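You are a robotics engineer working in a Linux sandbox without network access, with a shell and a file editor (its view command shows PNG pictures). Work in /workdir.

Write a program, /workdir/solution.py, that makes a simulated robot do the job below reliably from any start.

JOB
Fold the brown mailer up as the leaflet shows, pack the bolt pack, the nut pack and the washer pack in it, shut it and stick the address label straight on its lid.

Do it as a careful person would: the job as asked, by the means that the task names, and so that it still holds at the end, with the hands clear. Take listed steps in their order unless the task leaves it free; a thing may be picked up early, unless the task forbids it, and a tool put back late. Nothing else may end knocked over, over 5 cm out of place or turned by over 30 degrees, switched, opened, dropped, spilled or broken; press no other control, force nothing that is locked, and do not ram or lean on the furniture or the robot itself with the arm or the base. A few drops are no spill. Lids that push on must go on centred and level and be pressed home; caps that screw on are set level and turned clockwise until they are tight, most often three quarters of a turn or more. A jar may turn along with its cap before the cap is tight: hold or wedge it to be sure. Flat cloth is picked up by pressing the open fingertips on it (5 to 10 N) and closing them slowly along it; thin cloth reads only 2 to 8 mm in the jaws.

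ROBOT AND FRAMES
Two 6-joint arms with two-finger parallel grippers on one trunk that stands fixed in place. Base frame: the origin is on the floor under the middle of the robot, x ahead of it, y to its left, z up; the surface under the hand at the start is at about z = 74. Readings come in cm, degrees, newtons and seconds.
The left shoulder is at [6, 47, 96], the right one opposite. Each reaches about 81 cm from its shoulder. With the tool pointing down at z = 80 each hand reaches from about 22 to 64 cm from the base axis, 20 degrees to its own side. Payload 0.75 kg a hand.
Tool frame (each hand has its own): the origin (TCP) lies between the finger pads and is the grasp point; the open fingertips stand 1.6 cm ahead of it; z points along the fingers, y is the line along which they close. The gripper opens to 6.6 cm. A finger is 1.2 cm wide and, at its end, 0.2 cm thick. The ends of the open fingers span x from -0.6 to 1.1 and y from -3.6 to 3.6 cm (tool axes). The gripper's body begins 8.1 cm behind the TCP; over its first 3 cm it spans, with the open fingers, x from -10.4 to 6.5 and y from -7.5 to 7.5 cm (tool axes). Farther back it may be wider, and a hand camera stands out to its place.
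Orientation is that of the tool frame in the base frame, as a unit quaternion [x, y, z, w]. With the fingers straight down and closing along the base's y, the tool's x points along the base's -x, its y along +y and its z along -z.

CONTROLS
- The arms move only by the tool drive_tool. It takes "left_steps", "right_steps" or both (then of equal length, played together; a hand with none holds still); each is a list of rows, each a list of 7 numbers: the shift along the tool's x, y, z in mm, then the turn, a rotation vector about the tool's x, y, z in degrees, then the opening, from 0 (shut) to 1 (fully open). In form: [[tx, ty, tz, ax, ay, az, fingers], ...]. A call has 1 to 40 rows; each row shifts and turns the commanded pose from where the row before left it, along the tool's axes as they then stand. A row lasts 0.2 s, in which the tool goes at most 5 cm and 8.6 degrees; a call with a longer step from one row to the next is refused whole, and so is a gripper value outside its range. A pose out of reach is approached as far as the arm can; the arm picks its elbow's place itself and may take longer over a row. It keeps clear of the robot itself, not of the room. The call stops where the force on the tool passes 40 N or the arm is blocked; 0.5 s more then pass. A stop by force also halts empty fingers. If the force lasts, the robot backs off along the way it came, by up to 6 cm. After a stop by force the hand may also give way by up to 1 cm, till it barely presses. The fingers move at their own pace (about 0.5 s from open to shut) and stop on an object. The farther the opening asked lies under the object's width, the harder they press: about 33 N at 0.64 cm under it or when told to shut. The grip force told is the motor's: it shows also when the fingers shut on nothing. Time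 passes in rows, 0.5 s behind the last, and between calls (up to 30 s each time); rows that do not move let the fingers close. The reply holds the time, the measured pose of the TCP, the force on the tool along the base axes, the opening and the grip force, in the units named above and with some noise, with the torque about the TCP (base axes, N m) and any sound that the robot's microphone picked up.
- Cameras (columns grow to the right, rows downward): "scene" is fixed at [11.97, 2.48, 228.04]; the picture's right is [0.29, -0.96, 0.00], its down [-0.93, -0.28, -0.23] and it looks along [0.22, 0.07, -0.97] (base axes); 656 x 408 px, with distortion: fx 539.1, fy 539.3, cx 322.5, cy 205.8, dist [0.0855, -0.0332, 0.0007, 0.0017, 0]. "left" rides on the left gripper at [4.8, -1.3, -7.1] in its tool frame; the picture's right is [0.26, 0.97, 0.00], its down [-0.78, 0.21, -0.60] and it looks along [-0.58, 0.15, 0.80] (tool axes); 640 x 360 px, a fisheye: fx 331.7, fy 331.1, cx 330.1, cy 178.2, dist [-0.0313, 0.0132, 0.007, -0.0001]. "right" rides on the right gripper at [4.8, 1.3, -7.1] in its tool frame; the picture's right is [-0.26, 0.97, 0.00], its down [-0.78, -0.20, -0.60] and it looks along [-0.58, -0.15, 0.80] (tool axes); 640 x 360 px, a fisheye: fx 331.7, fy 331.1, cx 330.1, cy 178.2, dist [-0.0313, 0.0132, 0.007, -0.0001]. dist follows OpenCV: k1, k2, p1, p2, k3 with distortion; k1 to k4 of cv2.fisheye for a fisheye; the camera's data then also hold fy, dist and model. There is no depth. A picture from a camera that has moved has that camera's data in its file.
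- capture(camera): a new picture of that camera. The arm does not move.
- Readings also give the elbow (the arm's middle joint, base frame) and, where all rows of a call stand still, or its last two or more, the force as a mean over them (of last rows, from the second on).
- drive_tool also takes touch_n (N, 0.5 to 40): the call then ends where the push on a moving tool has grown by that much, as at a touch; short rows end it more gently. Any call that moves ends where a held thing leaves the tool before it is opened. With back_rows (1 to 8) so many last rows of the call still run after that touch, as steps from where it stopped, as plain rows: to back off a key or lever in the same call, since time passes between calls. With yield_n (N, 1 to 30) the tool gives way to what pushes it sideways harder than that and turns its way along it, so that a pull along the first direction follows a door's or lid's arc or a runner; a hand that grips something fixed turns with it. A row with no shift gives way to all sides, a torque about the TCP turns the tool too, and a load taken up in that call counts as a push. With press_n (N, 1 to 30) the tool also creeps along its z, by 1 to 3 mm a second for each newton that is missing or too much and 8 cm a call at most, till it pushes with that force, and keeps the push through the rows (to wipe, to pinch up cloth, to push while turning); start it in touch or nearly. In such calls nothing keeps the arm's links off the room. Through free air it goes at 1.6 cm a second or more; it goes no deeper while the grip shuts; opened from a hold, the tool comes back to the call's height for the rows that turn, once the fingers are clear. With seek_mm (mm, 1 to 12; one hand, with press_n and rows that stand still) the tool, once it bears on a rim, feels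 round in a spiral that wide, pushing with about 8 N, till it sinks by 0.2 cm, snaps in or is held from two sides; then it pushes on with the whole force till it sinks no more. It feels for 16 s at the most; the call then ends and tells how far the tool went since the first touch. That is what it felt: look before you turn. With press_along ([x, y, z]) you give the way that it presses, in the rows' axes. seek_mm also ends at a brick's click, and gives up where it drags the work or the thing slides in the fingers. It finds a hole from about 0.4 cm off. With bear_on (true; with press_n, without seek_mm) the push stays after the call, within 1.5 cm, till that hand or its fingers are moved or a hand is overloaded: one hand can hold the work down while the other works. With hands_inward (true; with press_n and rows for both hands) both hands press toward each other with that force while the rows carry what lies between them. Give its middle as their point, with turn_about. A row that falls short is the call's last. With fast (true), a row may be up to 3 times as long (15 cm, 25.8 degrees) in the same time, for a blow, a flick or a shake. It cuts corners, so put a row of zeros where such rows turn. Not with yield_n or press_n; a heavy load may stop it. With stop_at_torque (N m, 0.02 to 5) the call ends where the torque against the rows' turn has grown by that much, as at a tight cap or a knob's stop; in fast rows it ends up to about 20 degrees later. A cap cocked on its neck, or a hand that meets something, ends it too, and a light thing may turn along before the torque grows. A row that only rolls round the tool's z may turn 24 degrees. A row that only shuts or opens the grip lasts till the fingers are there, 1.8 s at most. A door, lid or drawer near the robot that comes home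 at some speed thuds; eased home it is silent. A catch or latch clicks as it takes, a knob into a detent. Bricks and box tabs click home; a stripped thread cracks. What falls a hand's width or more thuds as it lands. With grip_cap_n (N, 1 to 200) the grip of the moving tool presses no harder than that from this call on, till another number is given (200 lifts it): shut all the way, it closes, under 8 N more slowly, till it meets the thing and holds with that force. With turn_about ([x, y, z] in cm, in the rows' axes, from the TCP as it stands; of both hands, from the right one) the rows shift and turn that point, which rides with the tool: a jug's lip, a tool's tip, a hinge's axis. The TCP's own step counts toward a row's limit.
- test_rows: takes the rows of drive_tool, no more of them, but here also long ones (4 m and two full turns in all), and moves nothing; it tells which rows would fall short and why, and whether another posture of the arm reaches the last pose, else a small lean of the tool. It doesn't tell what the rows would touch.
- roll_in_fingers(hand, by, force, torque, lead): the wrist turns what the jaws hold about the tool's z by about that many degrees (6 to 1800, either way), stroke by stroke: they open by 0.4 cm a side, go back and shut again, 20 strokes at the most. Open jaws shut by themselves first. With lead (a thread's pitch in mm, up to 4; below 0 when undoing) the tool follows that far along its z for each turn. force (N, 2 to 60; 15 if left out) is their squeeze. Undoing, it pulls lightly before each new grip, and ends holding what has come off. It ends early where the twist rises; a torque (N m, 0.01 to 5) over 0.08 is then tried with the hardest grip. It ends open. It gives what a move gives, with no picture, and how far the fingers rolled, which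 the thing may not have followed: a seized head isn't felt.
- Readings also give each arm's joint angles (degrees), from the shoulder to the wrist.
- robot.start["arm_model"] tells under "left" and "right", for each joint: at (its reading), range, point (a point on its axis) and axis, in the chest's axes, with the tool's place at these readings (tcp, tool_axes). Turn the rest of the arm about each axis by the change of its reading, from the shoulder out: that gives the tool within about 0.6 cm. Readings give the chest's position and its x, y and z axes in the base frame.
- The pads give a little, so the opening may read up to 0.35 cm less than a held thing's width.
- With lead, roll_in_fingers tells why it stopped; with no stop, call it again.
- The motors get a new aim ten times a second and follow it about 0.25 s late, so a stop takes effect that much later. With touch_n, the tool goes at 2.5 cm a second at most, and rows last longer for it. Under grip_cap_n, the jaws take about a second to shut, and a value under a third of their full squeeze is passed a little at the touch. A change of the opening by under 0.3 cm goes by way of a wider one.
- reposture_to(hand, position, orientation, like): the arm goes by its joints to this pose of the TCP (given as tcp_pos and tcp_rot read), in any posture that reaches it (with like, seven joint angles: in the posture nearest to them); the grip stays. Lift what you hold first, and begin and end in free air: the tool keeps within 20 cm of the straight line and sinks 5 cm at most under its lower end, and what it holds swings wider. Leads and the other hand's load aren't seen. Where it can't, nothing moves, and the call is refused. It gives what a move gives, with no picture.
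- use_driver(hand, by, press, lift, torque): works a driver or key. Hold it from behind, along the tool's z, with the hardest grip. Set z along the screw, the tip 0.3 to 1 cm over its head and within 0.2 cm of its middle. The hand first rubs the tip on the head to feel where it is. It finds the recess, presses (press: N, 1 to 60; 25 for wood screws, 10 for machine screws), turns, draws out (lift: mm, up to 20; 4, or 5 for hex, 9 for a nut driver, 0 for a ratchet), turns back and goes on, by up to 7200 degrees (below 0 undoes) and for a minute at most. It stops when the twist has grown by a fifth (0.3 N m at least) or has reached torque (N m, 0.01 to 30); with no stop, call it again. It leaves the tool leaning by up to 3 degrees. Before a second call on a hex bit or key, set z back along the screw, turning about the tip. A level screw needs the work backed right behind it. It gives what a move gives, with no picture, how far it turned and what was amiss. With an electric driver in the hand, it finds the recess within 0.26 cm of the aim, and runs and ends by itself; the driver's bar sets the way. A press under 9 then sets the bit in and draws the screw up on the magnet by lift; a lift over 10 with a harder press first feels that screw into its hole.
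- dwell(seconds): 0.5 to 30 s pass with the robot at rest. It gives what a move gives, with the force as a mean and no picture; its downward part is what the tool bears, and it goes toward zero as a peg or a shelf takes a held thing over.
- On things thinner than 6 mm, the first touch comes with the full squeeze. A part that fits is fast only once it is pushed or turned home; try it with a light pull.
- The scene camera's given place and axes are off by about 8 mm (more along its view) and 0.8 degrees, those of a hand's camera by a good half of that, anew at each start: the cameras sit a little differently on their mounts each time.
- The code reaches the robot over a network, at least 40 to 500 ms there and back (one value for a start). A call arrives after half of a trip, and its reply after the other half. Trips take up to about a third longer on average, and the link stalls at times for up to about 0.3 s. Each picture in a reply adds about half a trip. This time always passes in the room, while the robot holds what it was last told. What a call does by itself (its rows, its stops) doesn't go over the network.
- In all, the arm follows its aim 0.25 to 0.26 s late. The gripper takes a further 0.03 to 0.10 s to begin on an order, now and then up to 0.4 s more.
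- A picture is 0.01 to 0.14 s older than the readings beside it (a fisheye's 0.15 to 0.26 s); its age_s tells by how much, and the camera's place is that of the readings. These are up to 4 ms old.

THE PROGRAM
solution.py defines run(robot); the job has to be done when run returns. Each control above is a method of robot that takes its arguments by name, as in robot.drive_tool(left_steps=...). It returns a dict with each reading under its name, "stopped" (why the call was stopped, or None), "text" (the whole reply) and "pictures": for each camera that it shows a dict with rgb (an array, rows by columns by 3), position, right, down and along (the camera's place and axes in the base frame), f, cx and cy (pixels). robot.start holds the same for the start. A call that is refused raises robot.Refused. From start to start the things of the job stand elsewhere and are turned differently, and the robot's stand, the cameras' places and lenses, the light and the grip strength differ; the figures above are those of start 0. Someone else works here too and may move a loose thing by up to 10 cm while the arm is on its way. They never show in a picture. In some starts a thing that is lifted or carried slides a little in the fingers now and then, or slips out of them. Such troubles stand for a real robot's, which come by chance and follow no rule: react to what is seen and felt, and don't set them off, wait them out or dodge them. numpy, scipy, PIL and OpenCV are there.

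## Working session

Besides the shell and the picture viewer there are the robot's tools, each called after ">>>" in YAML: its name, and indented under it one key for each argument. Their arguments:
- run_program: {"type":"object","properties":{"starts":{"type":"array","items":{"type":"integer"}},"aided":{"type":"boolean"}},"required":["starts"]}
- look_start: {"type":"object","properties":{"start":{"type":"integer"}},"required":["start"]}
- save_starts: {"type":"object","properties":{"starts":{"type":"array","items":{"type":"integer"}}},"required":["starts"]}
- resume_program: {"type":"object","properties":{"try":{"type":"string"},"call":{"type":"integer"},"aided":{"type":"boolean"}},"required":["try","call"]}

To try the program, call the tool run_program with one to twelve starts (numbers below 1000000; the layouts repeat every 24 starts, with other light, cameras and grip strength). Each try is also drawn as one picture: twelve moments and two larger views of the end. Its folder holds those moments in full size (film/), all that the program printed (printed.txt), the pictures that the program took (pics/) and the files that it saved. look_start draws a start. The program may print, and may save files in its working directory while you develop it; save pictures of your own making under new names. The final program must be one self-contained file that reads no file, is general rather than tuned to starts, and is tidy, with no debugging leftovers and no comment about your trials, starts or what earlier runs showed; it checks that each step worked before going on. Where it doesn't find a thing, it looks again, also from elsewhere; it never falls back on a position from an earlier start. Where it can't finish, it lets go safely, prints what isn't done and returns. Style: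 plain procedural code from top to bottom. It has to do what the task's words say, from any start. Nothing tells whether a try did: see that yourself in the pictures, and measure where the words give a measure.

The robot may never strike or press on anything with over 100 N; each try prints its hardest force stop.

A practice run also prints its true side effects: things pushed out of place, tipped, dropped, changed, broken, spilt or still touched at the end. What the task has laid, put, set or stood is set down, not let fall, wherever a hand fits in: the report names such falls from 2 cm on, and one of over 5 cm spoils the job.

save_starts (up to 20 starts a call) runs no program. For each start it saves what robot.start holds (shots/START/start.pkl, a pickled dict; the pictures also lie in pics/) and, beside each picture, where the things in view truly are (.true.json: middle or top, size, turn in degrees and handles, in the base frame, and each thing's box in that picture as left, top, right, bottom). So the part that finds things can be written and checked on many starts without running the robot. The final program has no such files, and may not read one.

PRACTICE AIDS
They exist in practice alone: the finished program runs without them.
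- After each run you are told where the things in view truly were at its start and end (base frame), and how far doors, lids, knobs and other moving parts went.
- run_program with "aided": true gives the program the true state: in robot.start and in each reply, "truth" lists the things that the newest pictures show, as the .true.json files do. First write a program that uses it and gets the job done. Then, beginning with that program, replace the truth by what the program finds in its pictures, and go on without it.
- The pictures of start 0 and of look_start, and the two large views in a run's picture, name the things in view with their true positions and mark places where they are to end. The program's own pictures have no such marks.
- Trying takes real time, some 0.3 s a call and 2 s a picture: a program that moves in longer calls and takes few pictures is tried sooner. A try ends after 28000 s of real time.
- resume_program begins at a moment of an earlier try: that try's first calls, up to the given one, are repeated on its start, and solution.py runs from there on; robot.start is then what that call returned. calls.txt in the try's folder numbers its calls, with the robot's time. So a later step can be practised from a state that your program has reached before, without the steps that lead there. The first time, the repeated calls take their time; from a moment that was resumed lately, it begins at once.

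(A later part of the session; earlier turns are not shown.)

```bash
cd /workdir && cat src/20_cam.py src/30_blank.py src/40_model.py
```

```text
# ---------------------------------------------------------------- cameras

def look(camera):
    """A new picture, with the arm's readings if the camera rides on a hand."""
    picture = dict(world['robot'].capture(camera=camera)['pictures'][camera], camera=camera)
    if camera in HANDS:
        picture['q'] = read_joints(camera)
    return picture


def camera_pose(picture, offsets=None, mount=None):
    """The camera's true place and axes."""
    p = np.array(picture['position'], float)
    R = Rotation.from_matrix(np.column_stack([picture['right'], picture['down'], picture['along']])).as_matrix()
    camera = picture['camera']
    if mount is None:
        mount = arms[camera]['mount'] if camera in HANDS else world.get('scene mount', np.zeros(6))
    p, R = p + R @ mount[:3], R @ spin(mount[3:])
    if camera in HANDS:
        offsets = arms[camera]['offsets'] if offsets is None else offsets
        read_p, read_R = chain(camera, picture['q'])[2:]
        true_p, true_R = chain(camera, picture['q'] + offsets)[2:]
        turn = true_R @ read_R.T
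        p, R = true_p + turn @ (p - read_p), turn @ R
    return p, R


def to_pixels(picture, local):
    """Pixels of points given in the camera's axes."""
    d = picture['dist']
    x, y, z = local[..., 0], local[..., 1], local[..., 2]
    if picture['model'] == 'fisheye':
        r = np.hypot(x, y) + 1e-9
        t = np.minimum(np.arctan2(r, z), 1.5)
        k = t * (1 + t ** 2 * (d[0] + t ** 2 * (d[1] + t ** 2 * (d[2] + t ** 2 * d[3])))) / r
        u, v = x * k, y * k
    else:
        x, y = x / np.maximum(z, 1.0), y / np.maximum(z, 1.0)
        r2 = np.minimum(x * x + y * y, 1.2)
        k = 1 + r2 * (d[0] + r2 * (d[1] + r2 * d[4]))
        u = x * k + 2 * d[2] * x * y + d[3] * (r2 + 2 * x * x)
        v = y * k + d[2] * (r2 + 2 * y * y) + 2 * d[3] * x * y
    return np.stack([u * picture['f'] + picture['cx'], v * picture['fy'] + picture['cy']], axis=-1)


def project(picture, points):
    p, R = camera_pose(picture)
    return to_pixels(picture, (np.asarray(points, float) - p) @ R)


def to_rays(picture, pixels):
    """Unit rays through pixels, in the camera's axes."""
    K = np.array([[picture['f'], 0, picture['cx']], [0, picture['fy'], picture['cy']], [0, 0, 1]])
    undistort = cv2.fisheye.undistortPoints if picture['model'] == 'fisheye' else cv2.undistortPoints
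    flat = undistort(np.asarray(pixels, float).reshape(-1, 1, 2), K, np.array(picture['dist'], float)).reshape(-1, 2)
    rays = np.c_[flat, np.ones(len(flat))]
    return rays / np.linalg.norm(rays, axis=1, keepdims=True)


def on_plane(pose, rays, height):
    """Where a camera's rays meet the level plane at this height."""
    along = rays @ pose[1].T
    return pose[0] + along * ((height - pose[0][2]) / np.minimum(along[:, 2], -0.05))[:, None]


# ---------------------------------------------------------------- the flat blank

CARD = 0.3
HALF_OUTLINE = [
    (0, -9.13), (0.5, -9.26), (0.87, -9.63), (1.02, -10.15), (8.25, -10.15), (8.25, -9.97), (10.5, -9.8), (12.92, -8.4),
    (12.92, -5.9), (12.55, -5.45), (12.55, -5.32), (13.58, -5.32), (13.58, -4.92), (19.05, -4.62), (19.05, -1.0),
    (19.32, -0.85), (19.32, 0.85), (19.05, 1.0), (19.05, 4.62), (13.58, 4.92), (13.58, 5.32), (12.55, 5.32),
    (12.55, 5.45), (12.92, 5.9), (12.92, 8.4), (10.5, 9.8), (8.25, 9.97), (8.25, 10.15), (7.6, 10.25), (8.2, 10.45),
    (8.9, 10.87), (9.7, 11.6), (10.6, 12.9), (11.25, 14.0), (11.6, 14.85), (11.6, 18.13), (7.5, 19.47), (7.5, 20.15),
    (7.07, 20.15), (7.07, 22.7), (6.85, 23.4), (6.4, 24.0), (5.8, 24.37), (5.1, 24.5), (0, 24.5)]
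OUTLINE = np.array(HALF_OUTLINE + [(-x, y) for x, y in HALF_OUTLINE[-2:0:-1]])


def outline_distances():
    """Signed distance from the blank's outline and its two slots, on a grid of 20 cells a cm."""
    inside = np.zeros((1400, 1400), np.uint8)
    slot = np.array([(7.72, -1.05), (8.1, -1.05), (8.1, 1.05), (7.72, 1.05)])
    for shape, value in ((OUTLINE, 1), (slot, 0), (-slot, 0)):
        cv2.fillPoly(inside, [np.round((shape + [35, 28]) * 320).astype(np.int32)], value, cv2.LINE_8, 4)
    return np.where(inside > 0, 1.0 - distance_transform_edt(inside), distance_transform_edt(1 - inside)) / 20


OUTLINE_DISTANCES = outline_distances()
FINGER_OUTLINE = np.array([(-0.82, 3.43, 0.2), (-0.28, 3.3, 1.7), (0.72, 3.33, 1.7), (0.99, 4.0, 0.2)])


def card_and_mat(picture):
    """Masks of the brown card and of the green mat, and the picture smoothed."""
    smooth = cv2.GaussianBlur(picture['rgb'].astype(np.float32), (0, 0), 0.8)
    r, g, b = np.moveaxis(smooth, 2, 0)
    total = r + g + b + 1
    card = ((r - g) / total > 0.035) & ((g - b) / total > 0.025) & (total > 150)
    mat = ((g - r) / total > 0.04) & (g > b) & (total > 100)
    return card, mat, smooth


def blank_only(picture, card, place):
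    """Those patches of the card mask that lie mostly on a blank near this place."""
    count, patches = cv2.connectedComponents(cv2.erode(card.astype(np.uint8), np.ones((3, 3), np.uint8)))
    y, x = np.nonzero(patches[::4, ::4])
    if not len(x):
        return card
    misses = outline_misses(camera_pose(picture), to_rays(picture, 4 * np.c_[x, y]), place, world['table'])
    which = patches[4 * y, 4 * x]
    size = np.bincount(which, minlength=count)
    keep = (np.bincount(which, misses < 1.0, minlength=count) > 0.6 * size) & (size > 0.15 * size.max())
    return cv2.dilate(keep[patches].astype(np.uint8), np.ones((3, 3), np.uint8)) > 0


def card_edge_rays(picture, place, most=500):
    """Rays through the pixels where the blank borders on the mat."""
    card, mat, smooth = card_and_mat(picture)
    card = blank_only(picture, card, place)
    redness = smooth[..., 0] - smooth[..., 1]
    gx, gy = cv2.Sobel(redness, cv2.CV_32F, 1, 0) / 8, cv2.Sobel(redness, cv2.CV_32F, 0, 1) / 8
    slope = np.hypot(gx, gy)
    y, x = np.nonzero(slope > 3)
    peak = slope[y, x]
    nx, ny = gx[y, x] / peak, gy[y, x] / peak
    before, after = (map_coordinates(slope, [y + s * ny, x + s * nx], order=1) for s in (-1, 1))
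    good = (peak >= before) & (peak > after)
    for s, mask in ((3, card), (-3, mat)):
        good &= map_coordinates(mask.astype(np.uint8), [y + s * ny, x + s * nx], order=0) > 0
    shift = 0.5 * (before - after) / np.minimum(before - 2 * peak + after, -1e-6)
    pixels = np.c_[x + shift * nx, y + shift * ny][good]
    if not len(pixels):
        return np.zeros((0, 3))
    return to_rays(picture, pixels[::1 + len(pixels) // most])


def outline_misses(pose, rays, place, table):
    """How far from the outline of a blank at place (x, y, yaw) each ray passes."""
    turn = spin(place[2] * EZ)
    misses = []
    for height in (table, table + CARD):
        local = (on_plane(pose, rays, height) - [place[0], place[1], 0]) @ turn
        misses.append(map_coordinates(OUTLINE_DISTANCES, [(local[:, 1] + 28) * 20, (local[:, 0] + 35) * 20],
                                      order=1, mode='nearest'))
    return np.minimum(*misses)


def from_above(picture, image, corner, size, cell, height):
    """An image of the picture's size as seen from above: rows run along the base's y, columns along its x."""
    x, y = np.meshgrid(corner[0] + cell * np.arange(size[0]), corner[1] + cell * np.arange(size[1]))
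    pixels = project(picture, np.stack([x, y, np.full(x.shape, height)], axis=-1)).astype(np.float32)
    return cv2.remap(image, pixels[..., 0], pixels[..., 1], cv2.INTER_LINEAR)


def search_blank(picture, yaws, near=None):
    """The place (x, y, yaw) at which the blank's shape best covers the card in the picture, and the area that fits."""
    card, mat, _ = card_and_mat(picture)
    corner, size, cell, half = np.array([-12.0, -62.0]), (210, 240), 0.5, 58
    if near is not None:
        card, corner, size = blank_only(picture, card, near), near[:2] - cell * (half + 14), (2 * half + 29, 2 * half + 29)
    votes = from_above(picture, card.astype(np.float32) - 1.5 * mat, corner, size, cell, world['table'] + CARD)
    best = (0.0, None)
    for yaw in yaws:
        shape = np.zeros((2 * half + 1, 2 * half + 1), np.uint8)
        cv2.fillPoly(shape, [np.round((OUTLINE @ spin(yaw * EZ)[:2, :2].T / cell + half) * 16).astype(np.int32)], 1, cv2.LINE_8, 4)
        rim = cv2.dilate(shape, np.ones((7, 7), np.uint8)) - shape
        score = cv2.matchTemplate(votes.astype(np.float32), shape.astype(np.float32) - 0.6 * rim.astype(np.float32), cv2.TM_CCORR)
        _, top, _, where = cv2.minMaxLoc(score)
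        if top * cell ** 2 > best[0]:
            best = (top * cell ** 2, np.r_[corner + cell * (np.array(where) + half), yaw])
    return best[1], best[0]


def camera_over_blank(picture, rays, near):
    """The camera's pose in the mailer's frame that explains the edges, and the share of them that fit."""
    place = search_blank(picture, near[2] + np.arange(-12, 13, 4), near)[0] if len(rays) > 60 else None
    if place is None:
        return None, 0.0
    p, R = camera_pose(picture)
    target = on_plane((p, R), rays, world['table']).mean(axis=0)

    def pose(x):
        return target + spin(x[3:]) @ (p - target) + x[:3], spin(x[3:]) @ R

    def misses(x):
        return outline_misses(pose(x), rays, place, world['table'])

    x = robust_fit(misses, np.zeros(6), [1, 1, 1, 4, 4, 4], [1, 1, 0.6, 0.6, 0.4, 0.3, 0.2, 0.1, 0.1, 0.07], weight=0.1)
    back = spin(-place[2] * EZ)
    return (back @ (pose(x)[0] - [place[0], place[1], 0]), back @ pose(x)[1]), np.mean(np.abs(misses(x)) < 0.15)


def finger_pixels(picture, points, mount):
    """Pixels of points, given in the tool's frame, in a picture of that hand's camera."""
    p, R = chain(picture['camera'], picture['q'])[2:]
    eye, axes = camera_pose(picture, np.zeros(6), mount)
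    return to_pixels(picture, (np.asarray(points) @ R.T + p - eye) @ axes)


def find_fingertips(pictures):
    """The middles of one hand's open fingertips in the tool's frame, and the pixels at which its camera shows them."""
    light = np.mean([cv2.GaussianBlur(np.minimum(picture['rgb'].mean(axis=2), 150).astype(np.float32), (0, 0), 1.0)
                     for picture in pictures], axis=0)
    slopes = cv2.Sobel(light, cv2.CV_32F, 1, 0), cv2.Sobel(light, cv2.CV_32F, 0, 1)
    tips, pixels = [], []
    for side in (-1, 1):
        corners = finger_pixels(pictures[0], FINGER_OUTLINE * [1, side, 1], np.zeros(6))
        line = np.concatenate([np.linspace(a, b, 14)[2:-2] for a, b in zip(corners, corners[1:])])
        along = np.repeat(np.diff(corners, axis=0), 10, axis=0)
        out = np.c_[along[:, 1], -along[:, 0]] / np.linalg.norm(along, axis=1, keepdims=True)
        out *= np.sign(out[15] @ (line[15] - corners.mean(axis=0)))
        best = np.zeros(2)
        for reach, step in ((45, 1.0), (1.5, 0.2)):
            grid = np.arange(-reach, reach + 0.01, step)
            shifts = best + np.stack(np.meshgrid(grid, grid), axis=-1).reshape(-1, 2)
            spots = line + shifts[:, None]
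            score = sum(map_coordinates(slopes[k], [spots[..., 1], spots[..., 0]], order=1) * out[:, k] for k in (0, 1))
            best = shifts[np.argmax(score.sum(axis=1))]
        tips.append([TIP_X, side * FULL_GAP / 2, TIP])
        pixels.append(finger_pixels(pictures[0], tips[-1], np.zeros(6)) + best)
    return np.array(tips), np.array(pixels)


def calibrate(pictures, place):
    """Fit the joints' offsets, the hand cameras' mounts and the blank's place to pictures of the flat blank.

    Returns the place and, for each picture, the share of its edges that fit."""
    rays = [card_edge_rays(picture, place, 300) for picture in pictures]
    seen = [camera_over_blank(picture, r, place) for picture, r in zip(pictures, rays)]
    used = [k for k, (_, share) in enumerate(seen) if share > 0.7]
    if not used:
        return place, np.zeros(len(pictures))
    spread = np.r_[np.tile([2, 0.8, 0.8, 4, 2, 4, 0.4, 0.4, 0.4, 0.4, 0.4, 0.4], 2), 50, 50, 50, 0.03]

    def pose(x, k):
        first = 12 * HANDS.index(pictures[k]['camera'])
        return camera_pose(pictures[k], x[first:first + 6], x[first + 6:first + 12])

    def pose_misses(x, k):
        (p, R), (seen_p, seen_R), turn = pose(x, k), seen[k][0], spin((place[2] + x[26]) * EZ)
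        return np.r_[p - turn @ seen_p - [place[0] + x[24], place[1] + x[25], x[27]], 0.3 * spin_of(R @ (turn @ seen_R).T)]

    def edge_misses(x, k):
        return outline_misses(pose(x, k), rays[k], place + x[24:27], world['table'] + x[27])

    def tip_misses(x):
        return np.concatenate([(finger_pixels(first, tips, x[12 * k + 6:12 * k + 12]) - pixels).ravel() / 30
                               for k, (first, tips, pixels) in enumerate(fingertips)])

    own = [[picture for picture in pictures if picture['camera'] == hand] for hand in HANDS]
    fingertips = [(some[0], *find_fingertips(some)) for some in own]
    x = robust_fit(lambda x: np.concatenate([pose_misses(x, k) for k in used] + [tip_misses(x)] * 2), np.zeros(28), spread,
                   [2, 0.6, 0.3, 0.15])
    x = robust_fit(lambda x: np.concatenate([edge_misses(x, k) for k in used] + [tip_misses(x)] * 100), x, spread,
                   [0.15, 0.1, 0.07], centre=np.zeros(28), weight=0.03)
    shares = np.array([np.mean(np.abs(edge_misses(x, k)) < 0.15) if k in used else 0.0 for k in range(len(pictures))])
    for k, hand in enumerate(HANDS):
        arm = arms[hand]
        arm['aim'] = arm['aim'] + x[12 * k:12 * k + 6] - arm['offsets']
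        arm.update(offsets=x[12 * k:12 * k + 6], mount=x[12 * k + 6:12 * k + 12])
    world['table'] += x[27]
    return place + x[24:27], shares


# ---------------------------------------------------------------- the mailer as hinged panels

def panel_table():
    """Each panel: its parent, a point on its crease, the crease's axis and its corners in the flat blank."""
    def both(half):
        return half + [(-x, y) for x, y in half[::-1]]

    table = {'floor': (None, (0, 0), (0, 0), both([(8.58, -5.15), (8.58, 5.15)])),
             'front': ('floor', (0, -5.15), (-1, 0), both([(8.25, -10.15), (8.25, -5.15)])),
             'back': ('floor', (0, 5.15), (1, 0), both([(8.25, 5.15), (8.25, 10.15)])),
             'lid': ('back', (0, 10.15), (1, 0), both([(7.5, 10.15), (7.5, 20.15)])),
             'flap': ('lid', (0, 20.15), (1, 0), both([(7.07, 20.15), (7.07, 22.7), (6.85, 23.4), (6.4, 24.0), (5.8, 24.37), (5.1, 24.5)]))}
    ear = [(8.25, 5.45), (12.55, 5.45), (12.92, 5.9), (12.92, 8.4), (10.5, 9.8), (8.25, 9.97)]
    wing = [(7.47, 10.25), (8.2, 10.45), (8.9, 10.87), (9.7, 11.6), (10.6, 12.9), (11.25, 14.0), (11.6, 14.85), (11.6, 18.13), (7.47, 19.47)]
    for side, s in (('left', -1), ('right', 1)):
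        for name, parent, crease, corners in (
                (' front ear', 'front', 8.24, [(x, -y) for x, y in ear]), (' back ear', 'back', 8.24, ear), (' wing', 'lid', 7.47, wing),
                (' outer', 'floor', 8.58, [(8.58, -5.32), (13.58, -5.32), (13.58, 5.32), (8.58, 5.32)]),
                (' top', side + ' outer', 13.58, [(13.58, -4.92), (14.26, -4.92), (14.26, 4.92), (13.58, 4.92)]),
                (' inner', side + ' top', 14.26, [(14.26, -4.88), (19.05, -4.62), (19.05, 4.62), (14.26, 4.88)])):
            table[side + name] = (parent, (s * crease, 0), (0, -s), [(s * x, y) for x, y in corners])
    panels = {}
    for name, (parent, point, axis, corners) in table.items():
        corners = np.array(corners, float)
        along = np.roll(corners, -1, axis=0) - corners
        out = np.c_[along[:, 1], -along[:, 0]] / np.linalg.norm(along, axis=1, keepdims=True)
        out *= np.sign(out[0] @ (corners[0] - corners.mean(axis=0)))
        panels[name] = dict(parent=parent, point=np.r_[point, CARD / 2], axis=np.r_[axis, 0.0], corners=corners, out=out,
                            reach=np.sum(out * corners, axis=1))
    return panels


PANELS = panel_table()
CREASES = list(PANELS)[1:]
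SIGN = {'left': -1, 'right': 1}
OTHER = {'left': 'right', 'right': 'left'}


def folded(angles):
    """For each panel, the turn and shift from the flat blank to the mailer's frame."""
    frames = {'floor': (np.eye(3), np.zeros(3))}
    for name in CREASES:
        panel = PANELS[name]
        R, p = frames[panel['parent']]
        turn = spin(angles[name] * panel['axis'])
        frames[name] = (R @ turn, p + R @ (panel['point'] - turn @ panel['point']))
    return frames


def on_panel(name, point, **changes):
    """Where a point of the flat blank lies in the mailer's frame, with some creases at other angles."""
    R, p = folded({**world['angles'], **changes})[name]
    return R @ np.asarray(point, float) + p


def mailer_pose(place=None):
    place = world['place'] if place is None else place
    return spin(place[2] * EZ), np.array([place[0], place[1], world['table']])


def panel_distances(points, angles=None):
    """How far each point of the base frame lies from each panel."""
    R, p = mailer_pose()
    points = (points - p) @ R
    distances = {}
    for name, (R, p) in folded(angles or world['angles']).items():
        flat = (points - p) @ R
        beside = np.maximum(np.max(flat[:, :2] @ PANELS[name]['out'].T - PANELS[name]['reach'], axis=1), 0)
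        distances[name] = np.hypot(beside, flat[:, 2] - CARD / 2) - CARD / 2
    return distances


# ---------------------------------------------------------------- room for the arms

FINGER_BALLS = np.array([(x, (inner + outer) / 2, z, (outer - inner) / 2) for z, low, high, inner, outer in (
    (1.5, -0.15, 0.6, 0.0, 0.3), (0.9, -0.3, 0.6, 0.05, 0.55), (0.1, -0.45, 0.6, 0.1, 0.85), (-0.9, -0.7, 0.65, 0.2, 1.3),
    (-2.1, -0.95, 0.7, 0.3, 1.75), (-3.7, -1.4, 0.8, 0.45, 2.3), (-5.3, -1.65, 1.45, 0.6, 2.5), (-6.8, -0.9, 0.9, 0.6, 2.5))
    for x in (low, (low + high) / 2, high)])
BODY_BALLS = np.array([(x, y, -8.7, 1.4) for x in (-0.7, 0.7) for y in np.linspace(-6.1, 6.1, 8)]
                      + [(x, y, -10.7, 2.5) for x in (-1.4, 0.3) for y in (-1.2, 1.2)]
                      + [(-5.5, 0, -11.5, 2.5), (-8.1, 0, -11.5, 2.5), (0, 0, -15, 3.8), (0, 0, -18, 4), (0, 0, -21, 4)])
TIP_BALLS = np.r_[0:12, len(FINGER_BALLS):len(FINGER_BALLS) + 12]


def arm_balls(hand, q, gap):
    """Balls that fill the fingers, the gripper and the forearm: their middles and radii."""
    points, _, p, R = chain(hand, q)
    finger = FINGER_BALLS + [0, gap / 2, 0, 0]
    balls = np.vstack([finger, finger * [1, -1, 1, 1], BODY_BALLS, [(5.2, 1.3 * SIGN[hand], -8.4, 1.7), (3.2, 0, -9.5, 1.5)]])
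    forearm = np.linspace(points[4], points[2], 8)[1:]
    return np.vstack([balls[:, :3] @ R.T + p, forearm]), np.r_[balls[:, 3], np.full(len(forearm), 3.8)]


def room(hand, q, gap, tips=True, angles=None, other=None):
    """The least distance of an arm from the things round it, and which thing that is."""
    centres, radii = arm_balls(hand, q, gap)
    other_centres, other_radii = arm_balls(OTHER[hand], *(other or (arms[OTHER[hand]]['aim'], arms[OTHER[hand]]['opening'] * FULL_GAP)))
    distances = panel_distances(centres, angles)
    distances['table'] = centres[:, 2] - world['table']
    for name, (middle, yaw, half) in world['obstacles'].items():
        distances[name] = np.linalg.norm(np.maximum(np.abs((centres - middle) @ spin(yaw * EZ)) - half, 0), axis=1)
    if not tips:
        for values in distances.values():
            values[TIP_BALLS] = 99
    distances['other arm'] = np.min(np.linalg.norm(centres[:, None] - other_centres, axis=2) - other_radii, axis=1)
    return min((np.min(values - radii), name) for name, values in distances.items())
```

```bash
cd /workdir && cat src/50_travel.py src/60_fold.py
```

```text
# ---------------------------------------------------------------- travel through free air

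NO_PUSH = np.zeros(3)


def postures(hand, p, R):
    """All sets of joint angles, elbow up, that give this pose."""
    wrist = p - 20 * R[:, 2]
    out = wrist - arms[hand]['points'][0]
    q = np.array([SIGN[hand] * np.degrees(np.arctan2(out[1], out[0])), 20.0, 90.0, 0, 0, 0])
    for _ in range(8):
        points, axes, _, straight = chain(hand, q)
        J = np.cross(axes[:3], points[4] - points[:3]).T
        q[:3] += np.clip(np.degrees(np.linalg.solve(J.T @ J + np.eye(3), J.T @ (wrist - points[4]))), -25, 25)
    basis = frame(np.cross(axes[3], axes[4]), axes[4])
    turn = basis.T @ R @ straight.T @ basis
    roll, bend = np.degrees(np.arctan2(turn[1, 0], -turn[2, 0])), np.degrees(np.arccos(np.clip(turn[0, 0], -1, 1)))
    twist = np.degrees(np.arctan2(turn[0, 1], turn[0, 2])) * np.sign(axes[5] @ axes[3])
    found = [solve(hand, p, R, np.r_[q[:3], wrap(roll + flip), sign * bend, wrap(twist + flip)]) for flip, sign in ((0, 1), (180, -1))]
    return [q for q in found if q is not None]


def home(hand):
    return np.array([25.0, -5, 95, 0, 85, 0]) + arms[hand]['offsets']


def swing_room(hand, first, last, gap):
    """The least room along a swing of the joints, less at its ends than is asked in its middle."""
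    travel = np.abs(last - first) @ [1.0, 1.0, 0.9, 0.5, 0.5, 0.25]
    shares = np.linspace(0, 1, int(travel / 2.5) + 3)[1:-1]
    least = 99
    for k in shares[np.argsort(np.abs(shares - 0.5))]:
        least = min(least, room(hand, first + k * (last - first), gap)[0] + max(0.0, 1.7 - 0.15 * travel * min(k, 1 - k)))
        if least < 0:
            break
    return least


def way_to(hand, goal, gap):
    """Postures through which the arm swings to the goal with room to spare."""
    start = arms[hand]['aim']
    up, back = np.array([0, -16, 4, 0, 0, 0]), np.array([-18, -22, 14, 0, 0, 0])
    ways = [[], [(start + goal) / 2 + up], [start + up, goal + up], [start + back, goal + back], [start + up, goal + back],
            [start + back, goal + up], [start + 2 * up, goal + 2 * up], [start + up, home(hand), goal + up],
            [start + back, home(hand), goal + back]]
    dice = np.random.default_rng(0)
    ways += [[end + dice.normal(size=6) * [12, 8, 10, 12, 12, 12] + up for end in (start, goal)] for _ in range(25)]
    for way in ways:
        if all(swing_room(hand, a, b, gap) > 2.0 for a, b in zip([start] + way, way + [goal])):
            return way + [goal]
    return None


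def swing_to(hand, goal, gap=None):
    """Swing the arm to these joint angles, round whatever is in the way. Returns whether there was a way."""
    gap = arms[hand]['opening'] * FULL_GAP if gap is None else gap
    way = way_to(hand, goal, max(gap, arms[hand]['opening'] * FULL_GAP))
    if way is None:
        return False
    route = []
    for first, last in zip([arms[hand]['aim']] + way, way):
        route += swing_route(hand, first, last, gap)
    stopped = play({hand: route + route[-1:]})
    if stopped:
        raise GiveUp('the %s arm was stopped on its way: %s' % (hand, stopped))
    return True


def fit_postures(hand, poses):
    """The postures at the first pose from which the hand can follow the other poses, the best first."""
    rated = []
    for q in postures(hand, *poses[0][:2]):
        try:
            route = np.array([q] + [step[0] for step in plan(hand, poses[1:], 15, 40, start=(q, 1.0, NO_PUSH))])
        except GiveUp:
            continue
        rated.append((np.abs(q - arms[hand]['aim']).max() + 0.5 * abs(q[3]) + 10 * max(0, 20 - np.abs(route[:, 4]).min()), q))
    return [q for _, q in sorted(rated, key=lambda pair: pair[0])]


def approach(hand, poses):
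    """Travel to the first of these poses, in a posture from which the others can be reached."""
    for q in fit_postures(hand, poses):
        if swing_to(hand, q, poses[0][2]):
            return
    raise GiveUp('the %s hand finds no way to %s' % (hand, np.round(poses[0][0], 1)))


def go_home(hand):
    if not swing_to(hand, home(hand)):
        raise GiveUp('the %s arm finds no way back' % hand)


def at(R, point, where, gap=None, push=NO_PUSH):
    """The pose in which a point of the tool lies at `where`; the axes, place and push are in the mailer's frame."""
    turn, origin = mailer_pose()
    return origin + turn @ (np.asarray(where, float) - R @ point), turn @ R, gap, turn @ np.asarray(push, float)


def where_is(hand, point):
    """Where a point of the tool is, in the mailer's frame."""
    (p, R), (turn, origin) = tool_pose(hand), mailer_pose()
    return (p + R @ point - origin) @ turn


def fingertip(y=0.0):
    return np.array([TIP_X, y, TIP])


def backed(pose, by, gap=None):
    """The pose drawn back along the fingers."""
    return pose[0] - by * pose[1][:, 2], pose[1], pose[2] if gap is None else gap, NO_PUSH


def raised(pose, by, gap=None):
    return pose[0] + by * EZ, pose[1], pose[2] if gap is None else gap, NO_PUSH


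def pointing(hand, azimuth, elevation, roll):
    """Tool axes in the mailer's frame. The hand comes in from its own side, `azimuth` round toward the front and
    `elevation` above the table. At roll 0 its camera is on top; at roll 90 it is on the side of the lid."""
    z = -np.array([SIGN[hand] * cosd(azimuth) * cosd(elevation), -sind(azimuth) * cosd(elevation), sind(elevation)])
    level = np.array([-sind(azimuth) * SIGN[hand], -cosd(azimuth), 0]) * SIGN[hand]
    return frame(z, -level) @ spin(SIGN[hand] * roll * EZ)


def lowest_tip(R, gap):
    """The corner of the fingertips that touches the table first."""
    corners = np.array([(x, s * (gap / 2 + 0.1), TIP) for x in (-0.28, 0.72) for s in (-1, 1)])
    heights = corners @ R[2]
    return corners[heights < heights.min() + 0.08].mean(axis=0)


# ---------------------------------------------------------------- folding the tray

SET_TIME = 4.0                  # a crease must be held this long to take its set


def wait(seconds):
    world['reply'] = world['robot'].dwell(seconds=seconds)


def press_down(hand, R, X, Y, force, gap=0.0, height=CARD):
    """Set the fingertips on the card and leave them pressing."""
    tip = lowest_tip(R, gap)
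    poses = [backed(at(R, tip, (X, Y, height), gap), 8), at(R, tip, (X, Y, height + 0.8), gap), at(R, tip, (X, Y, CARD), gap, -force * EZ)]
    approach(hand, poses)
    move(hand, poses[1:2], 8)
    settle(hand, 0.2)
    move(hand, poses[2:], 2.5)


def here(hand, gap=None, push=NO_PUSH):
    return *chain(hand, arms[hand]['aim'])[2:], gap, push


def let_go(hand, by=8.0):
    """Take the load off the fingertips and draw them back."""
    move(hand, [raised(here(hand), 0.5), backed(raised(here(hand), 0.5), by)], 10)


def pinch_front_up(hand, lean):
    """With one fingertip on the floor and the other on the front wall's edge, lever the wall off the table."""
    reach = 0.65 + 5 * cosd(world['angles']['front']) + 0.15 * sind(world['angles']['front'])

    def pose(lean, z, gap, span, force=0.0):
        return at(spin(-lean * EX) @ frame(-EZ, -SIGN[hand] * EY), fingertip(-SIGN[hand] * span / 2), (4 * SIGN[hand], -4.5, z), gap, -force * EZ)

    wide = reach + 0.55
    approach(hand, [pose(-3, 6, wide, wide), pose(-3, CARD, wide, wide), pose(lean, CARD, wide, wide)])
    move(hand, [pose(-3, 1.1, wide, wide)], 6)
    settle(hand)
    move(hand, [pose(-3, 0.25, wide, wide, 15)], 2)
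    move(hand, [pose(-3, 0.25, reach - 0.9, reach - 0.2, 15)], 2.5, grip_cap_n=11)
    span = finger_gap(hand)
    move(hand, [pose(lean, 0.25, span - 1.0, span, 15)] + [pose(lean, 0.25, span - 1.0, span, 15)] * 8, 12, 41)
    note('pinched', hand)
    move(hand, [pose(lean, 0.25, 6.4, span, 8), pose(lean, 1.2, 6.4, 6.4), pose(lean, 7, 6.4, 6.4)], 8, 15, grip_cap_n=200)


def raise_back_wall(hand, most):
    """Tip the blank up by its front wall, get a finger under the back wall and fold that well past upright."""
    holder, s = OTHER[hand], SIGN[hand]

    def pusher(angle, X=7.0, lift=0.0, force=0.0):
        R = pointing(hand, 0, np.interp(angle, [20, 100], [40, 36]), np.interp(angle, [20, 100], [-90, -180]))
        where = on_panel('back', (s * X, 8.65, -0.1), back=angle) + lift * EZ
        return at(R, fingertip(-s * FULL_GAP / 2), where, FULL_GAP, force * np.array([0, -sind(angle), cosd(angle)]))

    arc = [pusher(angle, force=np.interp(angle, [10, 130], [2, 8])) for angle in np.r_[20:most:10, most]]
    entry = [raised(pusher(10, 15), 5), pusher(10, 15, 0.1), pusher(10, 10.3), pusher(12)]
    approach(hand, entry + arc)
    move(hand, entry[1:2], 8)
    settle(hand, 0.15)
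    press_down(holder, pointing(holder, 30, 70, 170), 2.5 * s, -9, 6, height=0.3 + 3.85 * sind(world['angles']['front']))
    note('tipped', holder)
    move(hand, entry[2:], 5)
    note('under', hand)
    let_go(holder, 5)
    press_down(holder, pointing(holder, 85, 55, 90), 2.5 * s, -2.8, 18, height=1.2)
    note('held', holder, hand)
    for k in range(0, len(arc), 3):
        move(hand, arc[k:k + 3], 5, 30)
        note('arc', hand)
    wait(SET_TIME)
    note('set', hand, holder)
    move(hand, [pusher(angle) for angle in np.arange(most, 64, -10)] + [backed(pusher(65), 9)], 8)


def raise_front_wall(hand, most):
    """Get a finger under the front wall's edge and fold the wall well past upright."""
    holder, s = OTHER[hand], SIGN[hand]
    R, tip, X = pointing(hand, 90, 45, 90), fingertip(1.3 * s), -2.5 * s
    press_down(holder, pointing(holder, 20, 56, -90), -6.5 * s, 2.8, 18)

    def at_edge(angle, depth):
        return at(R, tip, on_panel('front', (X, -10.15, 0), front=angle) + depth * R[:, 2] - 0.1 * EZ, 2.6)

    def on_face(angle, force=0.0):
        return at(R, tip, on_panel('front', (X, -8.45, -0.1), front=angle), 2.6, force * np.array([0, sind(angle), cosd(angle)]))

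    first = world['angles']['front']
    depth = min(1.8, (5 * sind(first) - 0.45) / sind(45))
    before = at_edge(first, depth)
    before = (before[0] - 0.9 * mailer_pose()[0][:, 1], *before[1:])
    poses = [raised(before, 5), raised(before, 0.8), before, at_edge(first, depth), at_edge(first + 15, depth), at_edge(max(45, first + 25), 1.8)]
    arc = [on_face(angle, 6) for angle in np.r_[60:most:10, most]]
    approach(hand, poses + arc)
    move(hand, poses[1:2], 6)
    settle(hand)
    move(hand, poses[2:], 4)
    note('lifted', hand)
    move(hand, arc, 5)
    wait(SET_TIME)
    note('set', hand, holder)
    move(hand, [on_face(angle) for angle in np.arange(most, 64, -10)] + [raised(backed(on_face(65), 2), 6)], 8)
    let_go(holder, 10)


def front_grip(hand, angle, gap, lift=0.0, force=0.0, tilt=0.0):
    """The pose in which a hand holds the front wall at this angle."""
    where = on_panel('front', (3.2 * SIGN[hand], -7.05, CARD / 2), front=angle) + lift * EZ
    return at(spin((90 - angle - tilt) * EX) @ pointing(hand, 0, 62, 0), fingertip(), where, gap, -force * EZ)


def grip_front(hand):
    angle = world['angles']['front']
    poses = [backed(front_grip(hand, angle, 3.0), 9), front_grip(hand, angle, 3.0), front_grip(hand, 90, 0.0, 11, tilt=5)]
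    approach(hand, poses)
    move(hand, poses[1:2], 8)
    settle(hand, 0.15)
    move(hand, [front_grip(hand, angle, 0.0)] * 4 + [front_grip(hand, angle, 0.0, force=12)])


def fold_ear(hand, wall, most):
    """Push one ear round, past square, with the shut fingers."""
    name, s, toward = '%s %s ear' % (hand, wall), SIGN[hand], -1 if wall == 'front' else 1

    def pose(angle, clear=0.0, force=0.0):
        share = np.clip(angle / 145, 0, 1)
        R = pointing(hand, 20 - 30 * share, 45, 180) if wall == 'front' else pointing(hand, 35 * share - 10, 38, 180)
        where = on_panel(name, (s * 11.5, toward * 7.3, -0.35 - clear), **{name: angle})
        normal = folded({**world['angles'], name: angle})[name][0][:, 2]
        return at(R, fingertip(), where, 0.0, force * normal)

    first = world['angles'][name]
    poses = [backed(pose(first, 1.2), 7), pose(first, 1.2)] + [pose(angle, force=2) for angle in np.r_[first:most:15, most]]
    approach(hand, poses)
    move(hand, poses[1:2], 8)
    settle(hand, 0.2)
    move(hand, poses[2:], 5)
    wait(SET_TIME)
    note(name, hand)
    move(hand, [pose(angle) for angle in np.arange(most, 69, -15)] + [pose(70, 0.5), backed(pose(70, 0.5), 8)], 9)


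def roll_side(hand):
    """Raise a side wall, roll its inner half over the ears and pinch the two halves together."""
    holder, s = OTHER[hand], SIGN[hand]

    def pose(X, z, elevation, gap, force=0.0):
        R = spin(np.interp(elevation, [30, 80], [0, 16]) * EX) @ pointing(hand, 0, elevation, -90)
        return at(R, fingertip(-s * gap / 2), (s * X, -0.5, z), gap)

    under = pose(15.8, 6.3, 30, 0.0)
    steps = [pose(13.2, 5.0, 30, 3.0), pose(10.6, 3.8, 30, 5.2), pose(8.9, 3.8, 45, 5.2), pose(8.85, 3.6, 65, 4.9),
             pose(8.85, 3.1, 75, 4.3), pose(8.85, 2.6, 85, 3.4), pose(8.8, 1.8, 90, 2.0), pose(8.75, 1.5, 90, 0.9)]
    outside = pose(21, 6.3, 30, 0.0)
    approach(hand, [raised(outside, 5), outside, under] + steps)
    move(hand, [outside], 8)
    move(holder, [front_grip(holder, 90, 0.0, 11, tilt=5)], 6)
    note('lifted', holder)
    move(hand, [under], 6)
    move(holder, [front_grip(holder, 90, 0.0, 0.5, tilt=5), front_grip(holder, 90, 0.0, force=12, tilt=5)], 4)
    note('lowered', holder, hand)
    for step in steps:
        move(hand, [step], 4, 20)
        note('roll', hand)
    move(hand, [(*steps[-1][:2], 0.0, NO_PUSH)] * 5)
    note('pinched', hand, holder)
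    check('pinched ' + hand)
    move(hand, [pose(9.6, 1.5, 90, 2.6)] * 2 + [pose(9.6, 9, 90, 2.6)], 6)
    note('free', hand)
```

```bash
cd /workdir && cat dev/devlib.py dev/common.py dev/e12.py dev/o.sh dev/dry.py
```

```text
# ================================================================ development only
import pickle, sys, time, os, traceback
np.set_printoptions(precision=2, suppress=True, linewidth=200)
OUT = open('out.txt', 'w', buffering=1) if 'runs' in os.getcwd() else sys.stdout
def say(*a): print(*a, file=OUT)
class Proxy:
    def __init__(s, robot, n=0):
        s.robot = robot; s.start = robot.start; s.Refused = robot.Refused; s.n = n
        s.log = [dict(name='start', k={}, r=robot.start, n=n)]; s.truth = robot.start.get('truth')
    def __getattr__(s, name):
        def f(**k):
            r = getattr(s.robot, name)(**k); s.n += 1
            s.log.append(dict(name=name, k=k, r=r, n=s.n, aim={h: arms[h].get('aim') for h in arms}, cal={h: (arms[h]['offsets'], arms[h]['mount']) for h in arms},
                              world={a: b for a, b in world.items() if a not in ('robot', 'reply')}))
            if r.get('truth'): s.truth = r['truth']
            extra = [l for l in r['text'].split('\n') if not l.startswith(('clock', 'left', 'right', 'chest', 'taken', 'stops so far'))]
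            if extra: say('   >>', s.n, extra)
            if r.get('stopped') and not world.get('tolerate'): world['reply'] = r; note('STOP', *HANDS); raise GiveUp('force stop')
            return r
        return f
def check(name):
    pickle.dump((world['robot'].n, arms, {k: v for k, v in world.items() if k != 'robot'}), open(name + '.ck', 'wb'))
    say('CHECK', name, 'call', world['robot'].n, 't', world['reply']['clock'])
def thing(n):
    for t in world['robot'].truth or []:
        if t['name'] == n: return t
LONG = {'front': 'front wall', 'back': 'back wall', 'lid': 'lid', 'flap': 'tuck flap'}
for _s in HANDS: LONG.update({_s + ' ' + a: _s + ' ' + b for a, b in (('front ear', 'front ear'), ('back ear', 'back ear'), ('wing', 'lid wing'), ('outer', 'outer wall'), ('top', 'wall top'), ('inner', 'inner wall'))})
def true_angles(truth=None):
    T = {t['name']: t for t in truth or world['robot'].truth or []}
    return {k: T['brown mailer ' + v]['now'] for k, v in LONG.items() if 'now' in T.get('brown mailer ' + v, {})}
def angles():
    A = true_angles()
    return ' '.join(''.join(w[0] for w in LONG[k].split()) + '=%.0f' % A[k] for k in LONG if k in A)
def true_place(truth=None):
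    T = {t['name']: t for t in truth or world['robot'].truth or []}
    t = T['brown mailer']; x = np.array([t['centre'][0], t['centre'][1], t['yaw']], float)
    if t['tilt'] > 1: return x
    rows = [(np.array(T[n]['pivot'][:2]), np.array(v)) for n, v in (('brown mailer front wall', (0, -5.15)), ('brown mailer back wall', (0, 5.15)),
            ('brown mailer left outer wall', (-8.58, 0)), ('brown mailer right outer wall', (8.58, 0))) if n in T and 'pivot' in T[n]]
    return robust_fit(lambda y: np.concatenate([spin(y[2] * EZ)[:2, :2] @ v + y[:2] - p for p, v in rows] + [(y - x) * [1, 1, .1]]), x, [1, 1, 1], [.2, .2])
def note(tag, *hands):
    t = thing('brown mailer')
    s = ' '.join('%s lag%s F%s g%.2f' % (h[0], lag(h), world['reply'][h + '_ft_force'], finger_gap(h)) for h in hands)
    say(world['robot'].n, 't%.0f' % world['reply']['clock'], tag, s, '|', (t['centre'], t['yaw'], t['tilt']) if t else '', angles())
def run(robot):
    if RESUME:
        n, a, w = pickle.load(open('/workdir/runs/' + RESUME + '.ck', 'rb'))
        px = Proxy(robot, n); arms.update(a); world.update(w); world['robot'] = px
    else:
        px = Proxy(robot)
    try: main(px)
    except Exception: say(traceback.format_exc()); print(traceback.format_exc()[-300:])
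    finally: pickle.dump(px.log, open('log.pkl', 'wb'))
RESUME = None
DOWN = frame(-EZ, EY)
def mp(x, y, z):
    R, p = mailer_pose(); return R @ np.array([x, y, z], float) + p
def views(h, centre):
    s = 1 if h == 'left' else -1
    out = []
    for roll, tilt, side, dist in ((-20, 10, 0, 27), (40, 5, 22, 26), (95, 25, -10, 30), (115, 30, 5, 26), (30, 15, -28, 27)):
        arm_dir = unit(np.r_[centre[:2] - [6, 47 * s], 0])
        across = np.cross(EZ, arm_dir)
        R = spin(arm_dir * side * s) @ spin(-across * tilt) @ frame(-EZ, spin(s * (roll - 50) * EZ) @ across * 1.0)
        al = R @ [-.58, .15 * s, .8]
        eye = centre - al * dist; p = eye - R @ [4.8, -1.3 * s, -7.1]
        q = solve(h, p, R, [50, 30, 80, 0, 60, 0])
        if q is not None and p[2] > 82: out.append(q)
    return out
def calib(robot):
    set_up_arms(robot)
    world.update(place=true_place(), angles=dict.fromkeys(CREASES, 0.0), obstacles={'trunk': (np.array([-10., 0, 60]), 0, np.array([26.5, 60, 23.5]))})
    world['true0'] = true_place()
    for h in HANDS: go_home(h)
    pics = []
    for h in HANDS:
        for q in views(h, mp(0, 4, 0)):
            if swing_to(h, q, FULL_GAP): pics.append(look(h))
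            else: say('no way', h, q)
        go_home(h)
    t = time.time()
    place, shares = calibrate(pics, world['place'] + [1, -1, 1])
    say(place, world['place'], world['table'], np.array(shares), time.time() - t, [(arms[h]['offsets'], arms[h]['mount']) for h in HANDS])
    world['place'] = place; world['true0'] = true_place()
def camto(h, eye, target, up):
    s = 1 if h == 'right' else -1
    Rc = Rotation.from_matrix(np.column_stack([[-.26*s,.97,0],[-.78,-.2*s,-.6],[-.58,-.15*s,.8]])).as_matrix()
    R = frame(np.array(target, float) - eye, np.array(up, float)) @ Rc.T
    return (np.array(eye) - R @ [4.8, 1.3 * s, -7.1], R, None, np.zeros(3))
def sync():
    """shift the calibrated place by how far the truth moved; take the true angles"""
    t = true_place()
    d = t - world['true0']; d[2] = wrap(d[2]); world['place'] = world['place'] + d
    world['true0'] = t
    world['angles'].update(true_angles())
def report(h, poses, tag='', angles=None):
    """least room of the body along the poses"""
    qs = fit_postures(h, poses)
    if not qs: say(tag, h, 'UNREACHABLE'); return
    route = plan(h, poses[1:], start=(qs[0], poses[0][2] / FULL_GAP, NO_PUSH))
    r = min((*room(h, q, o * FULL_GAP, False, angles), k) for k, (q, o, _) in enumerate(route))
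    Q = np.array([q for q, _, _ in route])
    say(tag, h, 'room %.1f %s at %d/%d' % (*r, len(route)), Q.min(0).round(), Q.max(0).round())
def observe():
    sync(); note('observed')
def shift_to(hand, x):
    move(hand, [here(hand, None, -5 * EZ)])
    p, R, _, _ = here(hand); d = np.array([x - world['place'][0], 0, 0])
    move(hand, [(p + d, R, None, -5 * EZ)], 4)
    if DRY: world['place'] = world['place'] + d
DRY = False
def expect(**k): pass
_approach = approach
def approach(hand, poses):
    try: _approach(hand, poses)
    except GiveUp:
        for k, p in enumerate(poses):
            say('  pose', k, [(q.round().astype(int), room(hand, q, p[2] or 0)) for q in postures(hand, *p[:2])])
            if k > 3: break
        say('  fit', fit_postures(hand, poses)); raise
def main(robot):
    for lean in (22, 24):
        pinch_front_up('left', lean); observe(); expect(front=14)
    check('pinched')
    raise_back_wall('left', 132); expect(back=77); observe()
    shift_to('right', 43); let_go('right'); observe(); check('back')
    raise_front_wall('left', 132); expect(front=77); observe(); check('front')
    go_home('left'); grip_front('right'); observe()
    for wall in ('front', 'back'): fold_ear('left', wall, 145); expect(**{'left %s ear' % wall: 85}); observe()
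    check('ears')
    roll_side('left'); look('left')
#!/bin/bash
# o.sh run [first last]
sed 's/ [a-z]*=-\?0\b//g' /workdir/runs/$1*/out.txt | sed -n "${2:-1},${3:-\$}p" | cut -c1-${W:-220}
# kinematic dry run: dry.py eN.py x0 [angles]
import sys
exec(open('/workdir/dev/opt.py').read()); exec(open('/workdir/dev/'+sys.argv[1]).read()); DRY=True
world['place'][0]=float(sys.argv[2])
if len(sys.argv)>3: world['angles'].update(eval(sys.argv[3]))
import inspect
def play(routes,**o):
    for h,route in routes.items():
        worst={}
        for q,op,_ in route:
            c,r=arm_balls(h,q,op*FULL_GAP); oc,orr=arm_balls(OTHER[h],arms[OTHER[h]]['aim'],arms[OTHER[h]]['opening']*FULL_GAP)
            d=panel_distances(c); d['table']=c[:,2]-74
            for v in d.values(): v[TIP_BALLS]=99
            m,y,hf=world['obstacles']['trunk']; d['TRUNK']=np.linalg.norm(np.maximum(np.abs(c-m)-hf,0),axis=1)
            d['OTHER']=np.min(np.linalg.norm(c[:,None]-oc,axis=2)-orr,axis=1)
            for n,v in d.items(): worst[n]=min(worst.get(n,99),np.min(v-r))
        Q=np.array([q for q,_,_ in route]); who=[f.function for f in inspect.stack()[1:6] if f.function not in('move','<module>','main')]
        bad=' '.join('%s %.1f'%(n,v) for n,v in sorted(worst.items(),key=lambda t:t[1]) if v<(1.5 if n in('TRUNK','OTHER') else 0.7))
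        if bad or who[0]=='swing_to' or np.abs(Q[:,4]).min()<12: print(h[0],who[0],who[-1],len(route),Q[-1].round().astype(int),'q4min %d'%np.abs(Q[:,4]).min(),bad)
        world['rows']=world.get('rows',0)+len(route)+3
        arms[h].update(aim=route[-1][0],opening=route[-1][1],push=route[-1][2])
def nothing(*a,**k): pass
settle=wait=note=check=look=observe=nothing
def finger_gap(h): return arms[h]['opening']*FULL_GAP+0.7
def joints(h): return arms[h]['aim']
def expect(**k): world['angles'].update(k)
main(None); print('time',world['rows']*.2)
```

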